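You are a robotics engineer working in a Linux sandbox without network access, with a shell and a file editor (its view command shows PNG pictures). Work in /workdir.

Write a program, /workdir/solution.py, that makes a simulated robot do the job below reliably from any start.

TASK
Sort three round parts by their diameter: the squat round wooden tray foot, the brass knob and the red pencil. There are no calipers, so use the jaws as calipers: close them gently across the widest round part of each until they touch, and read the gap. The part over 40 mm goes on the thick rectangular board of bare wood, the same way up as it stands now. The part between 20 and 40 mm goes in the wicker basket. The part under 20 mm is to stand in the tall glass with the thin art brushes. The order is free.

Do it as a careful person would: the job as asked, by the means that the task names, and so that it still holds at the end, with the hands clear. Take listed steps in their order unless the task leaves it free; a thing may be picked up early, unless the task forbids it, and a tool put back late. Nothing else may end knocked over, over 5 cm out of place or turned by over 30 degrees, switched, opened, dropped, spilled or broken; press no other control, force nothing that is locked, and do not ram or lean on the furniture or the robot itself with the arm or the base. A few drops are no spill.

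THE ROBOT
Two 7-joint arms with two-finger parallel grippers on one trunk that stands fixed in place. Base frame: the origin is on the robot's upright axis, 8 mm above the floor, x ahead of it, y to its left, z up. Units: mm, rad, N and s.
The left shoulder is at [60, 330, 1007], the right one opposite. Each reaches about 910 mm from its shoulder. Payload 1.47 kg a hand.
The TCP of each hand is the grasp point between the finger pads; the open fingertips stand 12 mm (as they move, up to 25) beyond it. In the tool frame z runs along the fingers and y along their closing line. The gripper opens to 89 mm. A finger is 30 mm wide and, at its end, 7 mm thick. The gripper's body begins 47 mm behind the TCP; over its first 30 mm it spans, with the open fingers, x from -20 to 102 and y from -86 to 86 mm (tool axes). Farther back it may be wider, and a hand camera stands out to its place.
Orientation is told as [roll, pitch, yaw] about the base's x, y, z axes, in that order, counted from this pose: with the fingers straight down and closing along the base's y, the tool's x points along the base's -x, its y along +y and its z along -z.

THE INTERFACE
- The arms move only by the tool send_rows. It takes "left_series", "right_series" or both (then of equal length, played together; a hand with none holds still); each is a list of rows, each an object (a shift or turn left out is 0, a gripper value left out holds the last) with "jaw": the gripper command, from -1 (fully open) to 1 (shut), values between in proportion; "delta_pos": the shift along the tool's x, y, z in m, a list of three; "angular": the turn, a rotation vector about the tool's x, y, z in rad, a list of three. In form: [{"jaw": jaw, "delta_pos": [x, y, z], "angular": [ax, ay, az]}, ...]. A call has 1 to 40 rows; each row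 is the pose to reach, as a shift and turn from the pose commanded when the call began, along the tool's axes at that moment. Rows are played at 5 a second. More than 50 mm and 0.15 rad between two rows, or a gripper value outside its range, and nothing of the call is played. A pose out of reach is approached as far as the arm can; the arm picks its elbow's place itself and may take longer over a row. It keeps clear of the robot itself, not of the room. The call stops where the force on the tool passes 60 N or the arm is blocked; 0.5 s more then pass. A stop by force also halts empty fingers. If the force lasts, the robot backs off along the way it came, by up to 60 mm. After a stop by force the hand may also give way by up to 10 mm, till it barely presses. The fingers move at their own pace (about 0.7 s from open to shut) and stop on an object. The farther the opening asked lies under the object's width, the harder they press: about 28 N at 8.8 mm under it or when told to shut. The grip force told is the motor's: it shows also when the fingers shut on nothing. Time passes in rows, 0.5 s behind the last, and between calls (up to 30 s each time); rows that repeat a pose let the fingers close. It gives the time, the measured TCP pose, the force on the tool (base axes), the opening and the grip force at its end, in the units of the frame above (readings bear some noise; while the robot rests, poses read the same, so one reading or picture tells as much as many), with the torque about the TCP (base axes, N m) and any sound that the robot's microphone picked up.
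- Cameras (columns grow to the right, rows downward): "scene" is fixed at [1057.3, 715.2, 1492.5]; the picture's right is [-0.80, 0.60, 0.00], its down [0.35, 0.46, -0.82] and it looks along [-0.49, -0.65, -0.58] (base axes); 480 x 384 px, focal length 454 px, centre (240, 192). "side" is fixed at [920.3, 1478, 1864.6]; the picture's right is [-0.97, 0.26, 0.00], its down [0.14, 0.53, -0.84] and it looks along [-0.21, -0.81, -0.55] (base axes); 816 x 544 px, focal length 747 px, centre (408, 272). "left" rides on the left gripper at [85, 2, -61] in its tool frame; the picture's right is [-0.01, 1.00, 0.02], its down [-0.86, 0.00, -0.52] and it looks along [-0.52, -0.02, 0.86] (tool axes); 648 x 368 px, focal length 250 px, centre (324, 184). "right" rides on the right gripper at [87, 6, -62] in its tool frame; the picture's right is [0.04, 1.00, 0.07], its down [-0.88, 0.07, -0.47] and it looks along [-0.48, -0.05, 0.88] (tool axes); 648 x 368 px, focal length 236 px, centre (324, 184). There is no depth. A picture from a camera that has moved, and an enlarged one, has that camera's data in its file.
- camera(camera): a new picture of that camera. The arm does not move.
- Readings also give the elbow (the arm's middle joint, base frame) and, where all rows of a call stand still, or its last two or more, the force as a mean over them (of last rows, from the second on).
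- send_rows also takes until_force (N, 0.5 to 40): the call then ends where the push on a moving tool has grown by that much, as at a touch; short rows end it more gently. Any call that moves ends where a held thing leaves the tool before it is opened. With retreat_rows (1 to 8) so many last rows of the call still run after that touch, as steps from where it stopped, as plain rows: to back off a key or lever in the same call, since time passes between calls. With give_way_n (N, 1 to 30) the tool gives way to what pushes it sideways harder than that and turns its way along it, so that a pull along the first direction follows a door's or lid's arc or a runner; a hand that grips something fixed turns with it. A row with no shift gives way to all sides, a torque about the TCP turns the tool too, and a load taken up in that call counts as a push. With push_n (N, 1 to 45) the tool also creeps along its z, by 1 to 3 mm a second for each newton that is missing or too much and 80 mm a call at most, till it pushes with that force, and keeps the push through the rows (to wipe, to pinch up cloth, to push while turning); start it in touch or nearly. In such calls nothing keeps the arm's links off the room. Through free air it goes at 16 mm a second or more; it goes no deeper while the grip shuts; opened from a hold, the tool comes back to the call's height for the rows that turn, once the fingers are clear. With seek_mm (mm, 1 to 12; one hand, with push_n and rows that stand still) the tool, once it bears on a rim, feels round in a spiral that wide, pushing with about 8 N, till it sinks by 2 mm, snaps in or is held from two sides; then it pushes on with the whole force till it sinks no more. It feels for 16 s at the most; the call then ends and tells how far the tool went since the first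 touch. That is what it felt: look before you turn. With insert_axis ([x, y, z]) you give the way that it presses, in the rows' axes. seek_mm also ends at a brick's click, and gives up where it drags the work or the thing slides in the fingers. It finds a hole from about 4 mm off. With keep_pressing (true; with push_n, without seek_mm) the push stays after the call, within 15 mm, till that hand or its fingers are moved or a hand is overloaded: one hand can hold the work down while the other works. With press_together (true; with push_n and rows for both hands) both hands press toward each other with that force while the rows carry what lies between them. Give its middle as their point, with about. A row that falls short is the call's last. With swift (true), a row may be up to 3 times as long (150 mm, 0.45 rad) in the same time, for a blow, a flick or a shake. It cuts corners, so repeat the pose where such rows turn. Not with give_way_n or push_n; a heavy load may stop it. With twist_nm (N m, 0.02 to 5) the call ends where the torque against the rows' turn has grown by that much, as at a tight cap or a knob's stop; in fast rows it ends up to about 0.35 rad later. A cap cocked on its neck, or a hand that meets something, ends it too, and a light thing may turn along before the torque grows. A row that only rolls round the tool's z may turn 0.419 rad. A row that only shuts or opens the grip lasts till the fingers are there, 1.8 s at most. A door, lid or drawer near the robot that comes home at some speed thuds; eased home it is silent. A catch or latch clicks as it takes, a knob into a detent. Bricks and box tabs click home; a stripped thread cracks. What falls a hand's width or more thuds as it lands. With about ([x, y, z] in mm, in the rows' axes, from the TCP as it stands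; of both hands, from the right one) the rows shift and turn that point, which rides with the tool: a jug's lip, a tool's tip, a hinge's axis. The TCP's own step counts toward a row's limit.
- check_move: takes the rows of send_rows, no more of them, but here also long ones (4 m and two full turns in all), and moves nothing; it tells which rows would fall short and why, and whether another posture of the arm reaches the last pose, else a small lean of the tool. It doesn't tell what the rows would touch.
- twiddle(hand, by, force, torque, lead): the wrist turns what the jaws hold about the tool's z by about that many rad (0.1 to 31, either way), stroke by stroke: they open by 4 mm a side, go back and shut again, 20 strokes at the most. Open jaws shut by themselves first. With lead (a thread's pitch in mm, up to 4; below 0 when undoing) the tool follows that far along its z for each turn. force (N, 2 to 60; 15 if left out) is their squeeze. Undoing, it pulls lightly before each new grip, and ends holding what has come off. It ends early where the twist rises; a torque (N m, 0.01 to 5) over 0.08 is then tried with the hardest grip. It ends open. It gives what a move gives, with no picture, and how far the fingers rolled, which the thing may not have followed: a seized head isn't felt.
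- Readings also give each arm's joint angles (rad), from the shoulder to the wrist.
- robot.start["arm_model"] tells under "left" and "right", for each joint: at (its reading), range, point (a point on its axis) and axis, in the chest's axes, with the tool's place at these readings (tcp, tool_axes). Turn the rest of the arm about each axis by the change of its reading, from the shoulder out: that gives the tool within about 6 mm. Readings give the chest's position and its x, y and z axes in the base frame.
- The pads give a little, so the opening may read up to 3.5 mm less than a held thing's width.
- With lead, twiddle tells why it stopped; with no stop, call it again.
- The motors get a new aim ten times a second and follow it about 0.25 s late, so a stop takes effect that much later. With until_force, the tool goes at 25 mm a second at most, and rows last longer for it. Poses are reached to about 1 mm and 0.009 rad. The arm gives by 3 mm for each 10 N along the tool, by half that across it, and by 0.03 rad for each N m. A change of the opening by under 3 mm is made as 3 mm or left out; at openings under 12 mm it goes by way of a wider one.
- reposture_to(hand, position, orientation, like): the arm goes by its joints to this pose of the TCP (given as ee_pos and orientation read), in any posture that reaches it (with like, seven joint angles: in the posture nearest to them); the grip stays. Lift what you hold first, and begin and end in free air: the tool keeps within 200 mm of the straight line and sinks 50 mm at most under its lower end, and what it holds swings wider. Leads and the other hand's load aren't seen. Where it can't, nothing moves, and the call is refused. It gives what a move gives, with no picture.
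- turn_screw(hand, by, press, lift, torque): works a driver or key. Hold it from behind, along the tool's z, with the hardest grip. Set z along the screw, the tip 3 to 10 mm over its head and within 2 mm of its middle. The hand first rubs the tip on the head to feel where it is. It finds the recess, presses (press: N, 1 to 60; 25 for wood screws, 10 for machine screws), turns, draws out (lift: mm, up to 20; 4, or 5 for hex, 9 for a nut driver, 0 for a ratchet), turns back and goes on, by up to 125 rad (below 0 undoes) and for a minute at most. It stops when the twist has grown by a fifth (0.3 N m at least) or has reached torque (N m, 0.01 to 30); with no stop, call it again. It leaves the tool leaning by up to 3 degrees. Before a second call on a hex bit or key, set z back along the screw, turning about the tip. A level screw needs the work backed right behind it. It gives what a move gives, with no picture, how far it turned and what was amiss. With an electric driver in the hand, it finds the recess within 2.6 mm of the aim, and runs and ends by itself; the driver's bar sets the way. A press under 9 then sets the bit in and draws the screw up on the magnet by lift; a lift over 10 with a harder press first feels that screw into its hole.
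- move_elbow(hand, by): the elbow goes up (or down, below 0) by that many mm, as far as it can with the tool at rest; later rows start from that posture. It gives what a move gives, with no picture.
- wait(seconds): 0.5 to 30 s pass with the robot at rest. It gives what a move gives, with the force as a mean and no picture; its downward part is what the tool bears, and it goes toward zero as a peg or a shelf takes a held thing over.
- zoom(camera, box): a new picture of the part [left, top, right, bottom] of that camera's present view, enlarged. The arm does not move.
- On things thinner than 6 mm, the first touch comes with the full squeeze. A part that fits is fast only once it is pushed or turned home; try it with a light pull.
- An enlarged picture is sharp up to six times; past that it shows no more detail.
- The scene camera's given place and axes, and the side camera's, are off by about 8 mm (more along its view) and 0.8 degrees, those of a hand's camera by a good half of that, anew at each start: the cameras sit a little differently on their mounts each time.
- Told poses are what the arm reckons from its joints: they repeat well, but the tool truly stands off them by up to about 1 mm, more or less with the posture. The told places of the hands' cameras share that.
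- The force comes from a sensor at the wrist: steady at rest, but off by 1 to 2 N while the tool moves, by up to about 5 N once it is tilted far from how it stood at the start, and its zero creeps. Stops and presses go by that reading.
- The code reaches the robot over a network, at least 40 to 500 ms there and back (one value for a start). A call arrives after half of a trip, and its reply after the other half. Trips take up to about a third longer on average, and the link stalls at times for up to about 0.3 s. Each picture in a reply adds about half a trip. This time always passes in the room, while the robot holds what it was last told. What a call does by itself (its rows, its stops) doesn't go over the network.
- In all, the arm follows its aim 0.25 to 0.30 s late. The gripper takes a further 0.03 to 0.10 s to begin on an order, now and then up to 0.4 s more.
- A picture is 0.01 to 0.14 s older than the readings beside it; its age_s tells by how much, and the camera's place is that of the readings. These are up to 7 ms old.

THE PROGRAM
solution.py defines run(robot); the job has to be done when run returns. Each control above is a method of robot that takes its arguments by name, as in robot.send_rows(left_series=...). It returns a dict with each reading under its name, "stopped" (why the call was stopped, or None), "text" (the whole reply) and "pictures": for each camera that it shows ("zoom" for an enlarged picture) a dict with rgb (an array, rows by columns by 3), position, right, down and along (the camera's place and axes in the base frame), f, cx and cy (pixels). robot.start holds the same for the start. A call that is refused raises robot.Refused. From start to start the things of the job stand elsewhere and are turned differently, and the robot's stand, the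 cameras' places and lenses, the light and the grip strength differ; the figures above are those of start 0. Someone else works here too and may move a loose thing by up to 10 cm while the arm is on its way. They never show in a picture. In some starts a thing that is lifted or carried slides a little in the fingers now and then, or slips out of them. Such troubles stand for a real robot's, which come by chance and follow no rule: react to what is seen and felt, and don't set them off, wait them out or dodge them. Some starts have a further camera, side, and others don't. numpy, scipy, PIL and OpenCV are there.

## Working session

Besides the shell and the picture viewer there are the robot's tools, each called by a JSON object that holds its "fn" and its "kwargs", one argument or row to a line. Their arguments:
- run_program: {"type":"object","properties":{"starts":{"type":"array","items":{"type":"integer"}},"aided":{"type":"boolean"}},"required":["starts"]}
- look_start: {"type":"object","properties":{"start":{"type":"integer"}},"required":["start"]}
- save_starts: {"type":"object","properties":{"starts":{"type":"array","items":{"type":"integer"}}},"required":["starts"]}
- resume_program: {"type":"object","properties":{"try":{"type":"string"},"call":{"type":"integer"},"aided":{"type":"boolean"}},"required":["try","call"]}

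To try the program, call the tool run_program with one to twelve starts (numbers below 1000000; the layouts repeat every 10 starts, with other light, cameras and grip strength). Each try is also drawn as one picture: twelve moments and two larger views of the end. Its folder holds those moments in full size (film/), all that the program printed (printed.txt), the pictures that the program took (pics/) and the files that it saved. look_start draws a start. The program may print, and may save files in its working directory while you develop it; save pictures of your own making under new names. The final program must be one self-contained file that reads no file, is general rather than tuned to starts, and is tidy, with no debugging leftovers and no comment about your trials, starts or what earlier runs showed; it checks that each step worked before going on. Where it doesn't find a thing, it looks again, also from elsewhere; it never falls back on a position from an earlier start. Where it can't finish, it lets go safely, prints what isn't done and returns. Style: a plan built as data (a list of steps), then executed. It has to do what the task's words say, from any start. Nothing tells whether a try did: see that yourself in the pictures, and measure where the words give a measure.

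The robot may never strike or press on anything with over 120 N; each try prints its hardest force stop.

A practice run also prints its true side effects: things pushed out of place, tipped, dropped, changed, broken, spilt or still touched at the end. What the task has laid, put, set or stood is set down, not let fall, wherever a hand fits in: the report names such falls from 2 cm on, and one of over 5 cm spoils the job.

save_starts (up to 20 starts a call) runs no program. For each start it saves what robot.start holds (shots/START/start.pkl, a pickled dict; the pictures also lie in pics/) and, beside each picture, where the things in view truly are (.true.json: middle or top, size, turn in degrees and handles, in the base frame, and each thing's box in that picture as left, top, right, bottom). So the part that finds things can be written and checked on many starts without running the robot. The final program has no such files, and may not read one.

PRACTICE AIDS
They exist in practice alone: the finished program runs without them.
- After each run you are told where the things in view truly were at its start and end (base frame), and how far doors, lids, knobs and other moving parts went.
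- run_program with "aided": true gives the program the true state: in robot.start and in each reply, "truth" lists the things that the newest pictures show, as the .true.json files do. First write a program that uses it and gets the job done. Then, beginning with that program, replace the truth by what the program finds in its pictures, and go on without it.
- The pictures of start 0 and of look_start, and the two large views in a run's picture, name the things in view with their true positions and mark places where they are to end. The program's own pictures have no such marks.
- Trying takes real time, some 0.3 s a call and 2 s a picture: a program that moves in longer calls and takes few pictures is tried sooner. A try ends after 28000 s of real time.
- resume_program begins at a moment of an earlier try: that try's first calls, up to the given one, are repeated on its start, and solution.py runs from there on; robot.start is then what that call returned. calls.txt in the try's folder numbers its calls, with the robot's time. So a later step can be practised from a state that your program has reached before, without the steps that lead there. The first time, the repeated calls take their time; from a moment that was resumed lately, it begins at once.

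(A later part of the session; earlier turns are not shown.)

{"fn": "run_program", "kwargs": {
  "starts": [34090,35191,36292,37393,38494,39595,40696,41797,42898,43999]
}}

```text
start 34090: the program ran to its end; ended at 532 s after 235 calls; force stops 0; side effects: none; picture: runs/030_start34090/film.png
truly, at the start (base frame, mm): wooden tray foot middle [629.0, 223.0, 795.0], turned -133.0 degrees; sample board middle [802.0, 234.0, 791.0], turned -86.0 degrees; spare drawer knob middle [560.0, 122.0, 796.0], turned -33.0 degrees; wicker basket middle [708.0, -203.0, 830.0], turned -176.0 degrees; pencil middle [547.0, 388.0, 786.0], turned 94.0 degrees; tall glass middle [669.0, 144.0, 853.0], turned -107.0 degrees; art brush middle [669.0, 124.0, 902.0], turned -89.0 degrees; art brush middle [686.0, 152.0, 900.0], turned -13.0 degrees; art brush middle [680.0, 127.0, 902.0], turned -57.0 degrees; art brush middle [690.0, 140.0, 902.0], turned -10.0 degrees
truly, at the end (base frame, mm): wooden tray foot middle [801.0, 233.0, 813.0], turned -145.0 degrees; sample board middle [802.0, 234.0, 791.0], turned -86.0 degrees; spare drawer knob middle [709.0, -202.0, 804.0], turned -63.0 degrees; wicker basket middle [708.0, -203.0, 830.0], turned -176.0 degrees; pencil middle [672.0, 147.0, 872.0], turned -131.0 degrees; tall glass middle [669.0, 144.0, 853.0], turned -107.0 degrees
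The foot gauges 45.5 mm, so it goes to the board.
The foot is now at the board.
The knob gauges 28.7 mm, so it goes to the basket.
The knob is now at the basket.
The pencil gauges 7.3 mm, so it goes to the glass.
Trouble at step 'carry': stopped in row 6 (left hand): the held thing left the tool; the commanded pose is now the measured one
The pencil is now at the bench.
Trouble at step 'carry': stopped in row 6 (left hand): the held thing left the tool; the commanded pose is now the measured one
The pencil is now at the bench.
The pencil is now at the glass.
All three parts are sorted.

start 35191: the program ran to its end; ended at 523 s after 269 calls; force stops 0; side effects: none; picture: runs/030_start35191/film.png
truly, at the start (base frame, mm): wooden tray foot middle [552.0, 27.0, 810.0], turned -101.0 degrees; sample board middle [799.0, 21.0, 806.0], turned -96.0 degrees; spare drawer knob middle [577.0, 86.0, 811.0], turned -139.0 degrees; wicker basket middle [611.0, -417.0, 846.0], turned -88.0 degrees; pencil middle [706.0, 141.0, 801.0], turned -85.0 degrees; tall glass middle [602.0, -166.0, 876.0], turned 145.0 degrees; art brush middle [580.0, -171.0, 930.0], turned -165.0 degrees; art brush middle [581.0, -159.0, 930.0], turned 163.0 degrees; art brush middle [591.0, -186.0, 930.0], turned -116.0 degrees; art brush middle [604.0, -186.0, 928.0], turned -121.0 degrees
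truly, at the end (base frame, mm): wooden tray foot middle [799.0, 21.0, 828.0], turned -90.0 degrees; sample board middle [799.0, 21.0, 806.0], turned -96.0 degrees; spare drawer knob middle [613.0, -415.0, 818.0], turned 161.0 degrees; wicker basket middle [611.0, -417.0, 846.0], turned -88.0 degrees; pencil middle [608.0, -148.0, 902.0], turned -97.0 degrees; tall glass middle [602.0, -166.0, 876.0], turned 145.0 degrees
truly, parts that move: dryer fan turns from 0 (shut) to 360 (open) degrees: -0 at the start, -0 to -0 on the way, -0 at the end
Trouble at step 'gauge': the jaws met nothing
The foot is now at the bench.
The knob gauges 32.7 mm, so it goes to the basket.
The knob is now at the basket.
The pencil gauges 8.1 mm, so it goes to the glass.
The pencil is now at the glass.
The foot gauges 45.6 mm, so it goes to the board.
The foot is now at the board.
All three parts are sorted.

start 36292: the program ran to its end; ended at 458 s after 201 calls; force stops 0; side effects: none; picture: runs/030_start36292/film.png
truly, at the start (base frame, mm): wooden tray foot middle [516.0, -83.0, 804.0], turned -105.0 degrees; sample board middle [762.0, 69.0, 800.0], turned -94.0 degrees; spare drawer knob middle [523.0, 74.0, 805.0], turned -40.0 degrees; wicker basket middle [580.0, -378.0, 838.0], turned -82.0 degrees; pencil middle [725.0, 226.0, 795.0], turned -1.0 degrees; tall glass middle [642.0, 107.0, 871.0], turned -68.0 degrees; art brush middle [651.0, 126.0, 924.0], turned 26.0 degrees; art brush middle [662.0, 119.0, 926.0], turned 30.0 degrees; art brush middle [656.0, 90.0, 926.0], turned -50.0 degrees; art brush middle [664.0, 100.0, 926.0], turned -18.0 degrees
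truly, at the end (base frame, mm): wooden tray foot middle [764.0, 68.0, 822.0], turned -94.0 degrees; sample board middle [762.0, 69.0, 800.0], turned -94.0 degrees; spare drawer knob middle [579.0, -382.0, 812.0], turned -64.0 degrees; wicker basket middle [580.0, -378.0, 838.0], turned -82.0 degrees; pencil middle [638.0, 114.0, 893.0], turned -113.0 degrees; tall glass middle [642.0, 107.0, 871.0], turned -68.0 degrees
The foot gauges 45.6 mm, so it goes to the board.
The foot is now at the board.
The knob gauges 29.7 mm, so it goes to the basket.
Trouble at step 'carry': stopped in row 13 (right hand): the held thing left the tool; the commanded pose is now the measured one
The knob is now at the bench.
The pencil gauges 8.1 mm, so it goes to the glass.
The pencil is now at the glass.
Trouble at step 'set_down': stopped in row 29 (right hand): the held thing left the tool; the commanded pose is now the measured one
The knob is now at the basket.
All three parts are sorted.

start 37393: the program ran to its end; ended at 370 s after 159 calls; force stops 0; side effects: none; picture: runs/030_start37393/film.png
truly, at the start (base frame, mm): wooden tray foot middle [558.0, 94.0, 797.0], turned 29.0 degrees; sample board middle [780.0, 102.0, 793.0], turned -89.0 degrees; spare drawer knob middle [642.0, 29.0, 798.0], turned -165.0 degrees; wicker basket middle [677.0, -346.0, 827.0], turned 87.0 degrees; pencil middle [539.0, 326.0, 788.0], turned 109.0 degrees; tall glass middle [659.0, 145.0, 860.0], turned -43.0 degrees; art brush middle [659.0, 165.0, 910.0], turned 51.0 degrees; art brush middle [672.0, 163.0, 912.0], turned 55.0 degrees; art brush middle [678.0, 136.0, 912.0], turned -24.0 degrees; art brush middle [681.0, 148.0, 912.0], turned 8.0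 degrees
truly, at the end (base frame, mm): wooden tray foot middle [763.0, 91.0, 815.0], turned 30.0 degrees; sample board middle [780.0, 102.0, 793.0], turned -89.0 degrees; spare drawer knob middle [679.0, -347.0, 805.0], turned 165.0 degrees; wicker basket middle [677.0, -346.0, 827.0], turned 87.0 degrees; pencil middle [649.0, 143.0, 885.0], turned 73.0 degrees; tall glass middle [659.0, 145.0, 860.0], turned -43.0 degrees
The foot gauges 45.6 mm, so it goes to the board.
The foot is now at the board.
The knob gauges 30.4 mm, so it goes to the basket.
The knob is now at the basket.
The pencil gauges 7.7 mm, so it goes to the glass.
The pencil is now at the glass.
All three parts are sorted.

start 38494: the program ran to its end; ended at 531 s after 244 calls; force stops 0; side effects: none; picture: runs/030_start38494/film.png
truly, at the start (base frame, mm): wooden tray foot middle [543.0, 33.0, 809.0], turned 151.0 degrees; sample board middle [768.0, 221.0, 805.0], turned -84.0 degrees; spare drawer knob middle [570.0, 199.0, 809.0], turned 160.0 degrees; wicker basket middle [695.0, -365.0, 842.0], turned -48.0 degrees; pencil middle [566.0, 325.0, 800.0], turned -14.0 degrees; tall glass middle [652.0, -47.0, 871.0], turned -180.0 degrees; art brush middle [632.0, -54.0, 923.0], turned -161.0 degrees; art brush middle [638.0, -64.0, 923.0], turned -130.0 degrees; art brush middle [655.0, -69.0, 923.0], turned -83.0 degrees; art brush middle [666.0, -62.0, 921.0], turned -86.0 degrees
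truly, at the end (base frame, mm): wooden tray foot middle [768.0, 223.0, 827.0], turned 157.0 degrees; sample board middle [768.0, 221.0, 805.0], turned -84.0 degrees; spare drawer knob middle [696.0, -365.0, 816.0], turned 115.0 degrees; wicker basket middle [695.0, -365.0, 842.0], turned -48.0 degrees; pencil middle [657.0, -31.0, 895.0], turned -95.0 degrees; tall glass middle [652.0, -47.0, 871.0], turned -180.0 degrees; ink pad middle [796.0, 454.0, 804.0], turned -126.0 degrees
Trouble at step 'gauge': the jaws met nothing
The foot is now at the bench.
The knob gauges 31.2 mm, so it goes to the basket.
The knob is now at the basket.
The pencil gauges 7.6 mm, so it goes to the glass.
Trouble at step 'carry': stopped in row 18 (left hand): the held thing left the tool; the commanded pose is now the measured one
The pencil is now at the bench.
The foot gauges 45.2 mm, so it goes to the board.
The foot is now at the board.
The pencil is now at the glass.
All three parts are sorted.

start 39595: the program ran to its end; ended at 426 s after 168 calls; force stops 0; side effects: none; picture: runs/030_start39595/film.png
truly, at the start (base frame, mm): wooden tray foot middle [526.0, 41.0, 802.0], turned 6.0 degrees; sample board middle [774.0, 79.0, 798.0], turned -91.0 degrees; spare drawer knob middle [531.0, 141.0, 802.0], turned -166.0 degrees; wicker basket middle [660.0, -320.0, 833.0], turned -91.0 degrees; pencil middle [606.0, 303.0, 793.0], turned 26.0 degrees; tall glass middle [555.0, -105.0, 864.0], turned 174.0 degrees; art brush middle [534.0, -109.0, 915.0], turned -168.0 degrees; art brush middle [539.0, -120.0, 915.0], turned -136.0 degrees; art brush middle [556.0, -127.0, 915.0], turned -88.0 degrees; art brush middle [567.0, -121.0, 913.0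], turned -91.0 degrees
truly, at the end (base frame, mm): wooden tray foot middle [773.0, 81.0, 821.0], turned 21.0 degrees; sample board middle [774.0, 79.0, 798.0], turned -91.0 degrees; spare drawer knob middle [659.0, -319.0, 809.0], turned 149.0 degrees; wicker basket middle [660.0, -320.0, 833.0], turned -91.0 degrees; pencil middle [541.0, -101.0, 887.0], turned 11.0 degrees; tall glass middle [555.0, -105.0, 864.0], turned 174.0 degrees
The foot gauges 45.6 mm, so it goes to the board.
The foot is now at the board.
The knob gauges 29.2 mm, so it goes to the basket.
The knob is now at the basket.
The pencil gauges 7.6 mm, so it goes to the glass.
The pencil is now at the glass.
All three parts are sorted.

start 40696: the program ran to its end; ended at 440 s after 211 calls; force stops 0; side effects: none; picture: runs/030_start40696/film.png
truly, at the start (base frame, mm): wooden tray foot middle [595.0, 184.0, 800.0], turned 168.0 degrees; sample board middle [828.0, 89.0, 796.0], turned -96.0 degrees; spare drawer knob middle [676.0, 88.0, 800.0], turned 67.0 degrees; wicker basket middle [642.0, -465.0, 836.0], turned 2.0 degrees; pencil middle [758.0, 355.0, 791.0], turned -168.0 degrees; tall glass middle [577.0, 56.0, 865.0], turned -96.0 degrees; art brush middle [581.0, 34.0, 918.0], turned -78.0 degrees; art brush middle [592.0, 39.0, 918.0], turned -46.0 degrees; art brush middle [600.0, 56.0, 918.0], turned 2.0 degrees; art brush middle [593.0, 68.0, 916.0], turned -2.0 degrees
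truly, at the end (base frame, mm): wooden tray foot middle [827.0, 90.0, 818.0], turned 162.0 degrees; sample board middle [828.0, 89.0, 796.0], turned -96.0 degrees; spare drawer knob middle [641.0, -464.0, 808.0], turned 97.0 degrees; wicker basket middle [642.0, -465.0, 836.0], turned 2.0 degrees; pencil middle [577.0, 66.0, 887.0], turned 29.0 degrees; tall glass middle [577.0, 56.0, 865.0], turned -96.0 degrees
The foot gauges 45.6 mm, so it goes to the board.
The foot is now at the board.
The knob gauges 30.4 mm, so it goes to the basket.
The knob is now at the bench.
The pencil gauges 8.0 mm, so it goes to the glass.
The pencil is now at the glass.
The knob is now at the basket.
All three parts are sorted.

start 41797: the program ran to its end; ended at 438 s after 193 calls; force stops 0; side effects: none; picture: runs/030_start41797/film.png
truly, at the start (base frame, mm): wooden tray foot middle [615.0, 125.0, 793.0], turned -170.0 degrees; sample board middle [761.0, 177.0, 789.0], turned -89.0 degrees; spare drawer knob middle [524.0, 196.0, 795.0], turned -98.0 degrees; wicker basket middle [672.0, -302.0, 823.0], turned -174.0 degrees; pencil middle [659.0, 300.0, 784.0], turned 82.0 degrees; tall glass middle [651.0, -8.0, 857.0], turned 74.0 degrees; art brush middle [639.0, 11.0, 909.0], turned 124.0 degrees; art brush middle [629.0, -4.0, 909.0], turned 171.0 degrees
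truly, at the end (base frame, mm): wooden tray foot middle [760.0, 179.0, 811.0], turned -168.0 degrees; sample board middle [761.0, 177.0, 789.0], turned -89.0 degrees; spare drawer knob middle [668.0, -300.0, 801.0], turned -143.0 degrees; wicker basket middle [672.0, -302.0, 823.0], turned -174.0 degrees; pencil middle [658.0, -2.0, 878.0], turned -78.0 degrees; tall glass middle [651.0, -8.0, 857.0], turned 74.0 degrees
The foot gauges 45.3 mm, so it goes to the board.
The foot is now at the board.
The knob gauges 31.5 mm, so it goes to the basket.
The knob is now at the basket.
The pencil gauges 7.5 mm, so it goes to the glass.
The pencil is now at the bench.
The pencil is now at the glass.
All three parts are sorted.

start 42898: the program ran to its end; ended at 393 s after 157 calls; force stops 0; side effects: none; picture: runs/030_start42898/film.png
truly, at the start (base frame, mm): wooden tray foot middle [656.0, 49.0, 796.0], turned 103.0 degrees; sample board middle [795.0, 235.0, 792.0], turned 83.0 degrees; spare drawer knob middle [569.0, 182.0, 796.0], turned -57.0 degrees; wicker basket middle [727.0, -367.0, 827.0], turned 91.0 degrees; pencil middle [615.0, 253.0, 787.0], turned -11.0 degrees; tall glass middle [579.0, -40.0, 863.0], turned 70.0 degrees; art brush middle [560.0, -48.0, 917.0], turned 164.0 degrees; art brush middle [556.0, -35.0, 918.0], turned 168.0 degrees; art brush middle [567.0, -20.0, 918.0], turned 121.0 degrees; art brush middle [580.0, -17.0, 919.0], turned 89.0 degrees
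truly, at the end (base frame, mm): wooden tray foot middle [794.0, 237.0, 814.0], turned 126.0 degrees; sample board middle [795.0, 235.0, 792.0], turned 83.0 degrees; spare drawer knob middle [729.0, -366.0, 803.0], turned -102.0 degrees; wicker basket middle [727.0, -367.0, 827.0], turned 91.0 degrees; pencil middle [594.0, -30.0, 889.0], turned -121.0 degrees; tall glass middle [579.0, -40.0, 863.0], turned 70.0 degrees
The foot gauges 45.5 mm, so it goes to the board.
The foot is now at the board.
The knob gauges 29.7 mm, so it goes to the basket.
The knob is now at the basket.
The pencil gauges 8.5 mm, so it goes to the glass.
The pencil is now at the glass.
All three parts are sorted.

start 43999: the program ran to its end; ended at 364 s after 171 calls; force stops 0; side effects: none; picture: runs/030_start43999/film.png
truly, at the start (base frame, mm): wooden tray foot middle [736.0, 50.0, 798.0], turned -84.0 degrees; sample board middle [838.0, 36.0, 794.0], turned -97.0 degrees; spare drawer knob middle [669.0, 143.0, 799.0], turned -151.0 degrees; wicker basket middle [634.0, -461.0, 830.0], turned -21.0 degrees; pencil middle [688.0, 265.0, 789.0], turned 0.0 degrees; tall glass middle [692.0, -97.0, 865.0], turned -161.0 degrees
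truly, at the end (base frame, mm): wooden tray foot middle [837.0, 37.0, 816.0], turned -105.0 degrees; sample board middle [838.0, 36.0, 794.0], turned -97.0 degrees; spare drawer knob middle [634.0, -459.0, 806.0], turned 164.0 degrees; wicker basket middle [634.0, -461.0, 830.0], turned -21.0 degrees; pencil middle [678.0, -98.0, 890.0], turned 37.0 degrees; tall glass middle [692.0, -97.0, 865.0], turned -161.0 degrees
The foot gauges 45.5 mm, so it goes to the board.
The foot is now at the board.
The knob gauges 29.0 mm, so it goes to the basket.
The knob is now at the basket.
The pencil gauges 8.0 mm, so it goes to the glass.
The pencil is now at the glass.
All three parts are sorted.
```

```bash
cd /workdir && cmp solution.py keep_final4.py && echo same && python -m py_compile solution.py && echo compiles && wc -l solution.py && grep -nE "open\(|pickle|np\.load|imread|imwrite|\.save\(|truth|dbg|TODO" solution.py; grep -niE "#.*(start [0-9]|trial|earlier run|run 0)" solution.py; sed -n 1,40p solution.py; tail -n 90 solution.py
```

```text
same
compiles
1550 solution.py
"""Sort three round parts by their diameter, with the jaws as calipers.

The hand cameras survey the bench, refine their own mounts and find the things by their shapes.
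Each part is then gauged between the jaws and carried to the place that the reading calls for.
Lengths are in mm, angles in rad, and places in the base frame unless noted otherwise.
"""
import itertools
from collections.abc import Callable
from dataclasses import dataclass, field, replace

import cv2
import numpy as np
from scipy import ndimage, optimize, spatial
from scipy.spatial.transform import Rotation

HANDS = ("left", "right")
SIDE = {"left": 1, "right": -1}
OTHER = {"left": "right", "right": "left"}
UP = np.array([0.0, 0.0, 1.0])
FINGERS_DOWN = np.diag([-1.0, 1.0, -1.0])
FULL_OPENING = 88.7


class Failure(Exception):
    """A step did not work out."""


# ---------------------------------------------------------------- geometry

def norm(v):
    return np.linalg.norm(v, axis=-1)


def unit(v):
    v = np.asarray(v, float)
    return v / np.maximum(norm(v), 1e-9)[..., None]


def heading(angle):
    """Level unit vector, or vectors, at this angle about the upright."""
        if self.shut and not self.holding():
            self.fallen.add(name)
        if self.holding() and self.drop:
            above, self.drop = self.drop.above, None
            self.travel([above], 8)
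        if self.holding():
            part = self.grip.part
            spots = self.scene.free_spots(part)
            if not self.grip.slanting:
                spots.append(Thing("bench", part.pos, 0, 0, yaw=part.yaw))
            spots.sort(key=lambda spot: norm(spot.pos - self.pose.pos))
            drop, way = self.planner.delivery(self.grip, *spots)
            self.travel(way, 25)
            self.drop = drop
            self.set_down(name)

    def withdraw(self, _):
        """Take the empty hand up and back to its resting place."""
        if self.errand:
            hover = self.grip.raised(HOVER)
            if self.grip.slanting and segment_distance(self.pose.pos[None], self.grip.pose.pos, hover.pos) < 15:
                self.rig.move({self.hand: [hover]}, 15)
            self.rig.move({self.hand: self.planner.climb(self.hand)}, 15)
            way = self.planner.way_to(self.hand, rest_pose(self.hand))
            if not way:
                raise Failure(f"the {self.hand} hand has no clear way back")
            if self.rig.move({self.hand: way}) or self.pose.pos[2] < self.scene.z + ALOFT - MARGIN:
                raise Failure(f"the {self.hand} hand did not get clear of the bench")
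            self.rig.set_jaws(self.hand, FULL_OPENING)
        self.errand, self.drop, self.shut = None, None, False

    def report(self, name):
        part = self.scene.things.get(name)
        place = part and self.scene.place_of(part)
        print(f"The {name} is now at the {place}." if part else f"The {name} is not to be seen.")
        if place == "board" and name in self.fallen:
            print("It slipped out of the fingers on the way, and which way up it landed is not checked.")

    def give_up(self, _):
        """Lower a part that is still in the hand until it touches whatever is below, and let go."""
        if self.holding() and self.rig.move({self.hand: [self.pose.at_height(self.scene.z)]}, 3, until_force=2):
            self.release()
            self.rig.move({self.hand: self.planner.climb(self.hand)}, 15)


# ---------------------------------------------------------------- the plan

HANDLING = (Job.approach, Job.straddle, Job.gauge, Job.lift, Job.carry, Job.set_down)
CHECKING = (Job.withdraw, Job.survey, Job.report)
ROUNDS = 12


@dataclass
class Step:
    action: Callable
    part: str = None
    retries: int = 2


def execute(job, plan):
    """Run the steps in order; gives whether the job can go on.

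    Trouble in handling a part ends that attempt, which leaves the part to the next round. Other steps are repeated.
    """
    while plan:
        step, *plan = plan
        try:
            step.action(job, step.part)
        except Exception as trouble:
            print(f"Trouble at step '{step.action.__name__}': {trouble}")
            if step.action in HANDLING:
                plan = [Step(Job.put_aside, step.part), *itertools.dropwhile(lambda s: s.action in HANDLING, plan)]
            elif step.retries:
                plan.insert(0, replace(step, retries=step.retries - 1))
            else:
                return False
    return True


def run(robot):
    job = Job(robot)
    plan, unsorted = [Step(Job.survey)], PARTS
    for _ in range(ROUNDS):
        plan += [Step(action, part) for part in unsorted for action in HANDLING + CHECKING]
        can_go_on = execute(job, plan)
        plan, unsorted = [], [part for part in PARTS if not job.is_sorted(part)]
        if not can_go_on or not unsorted:
            break
    execute(job, [Step(Job.give_up)])
    print(f"Not done: sorting the {' and the '.join(unsorted)}." if unsorted else "All three parts are sorted.")
```

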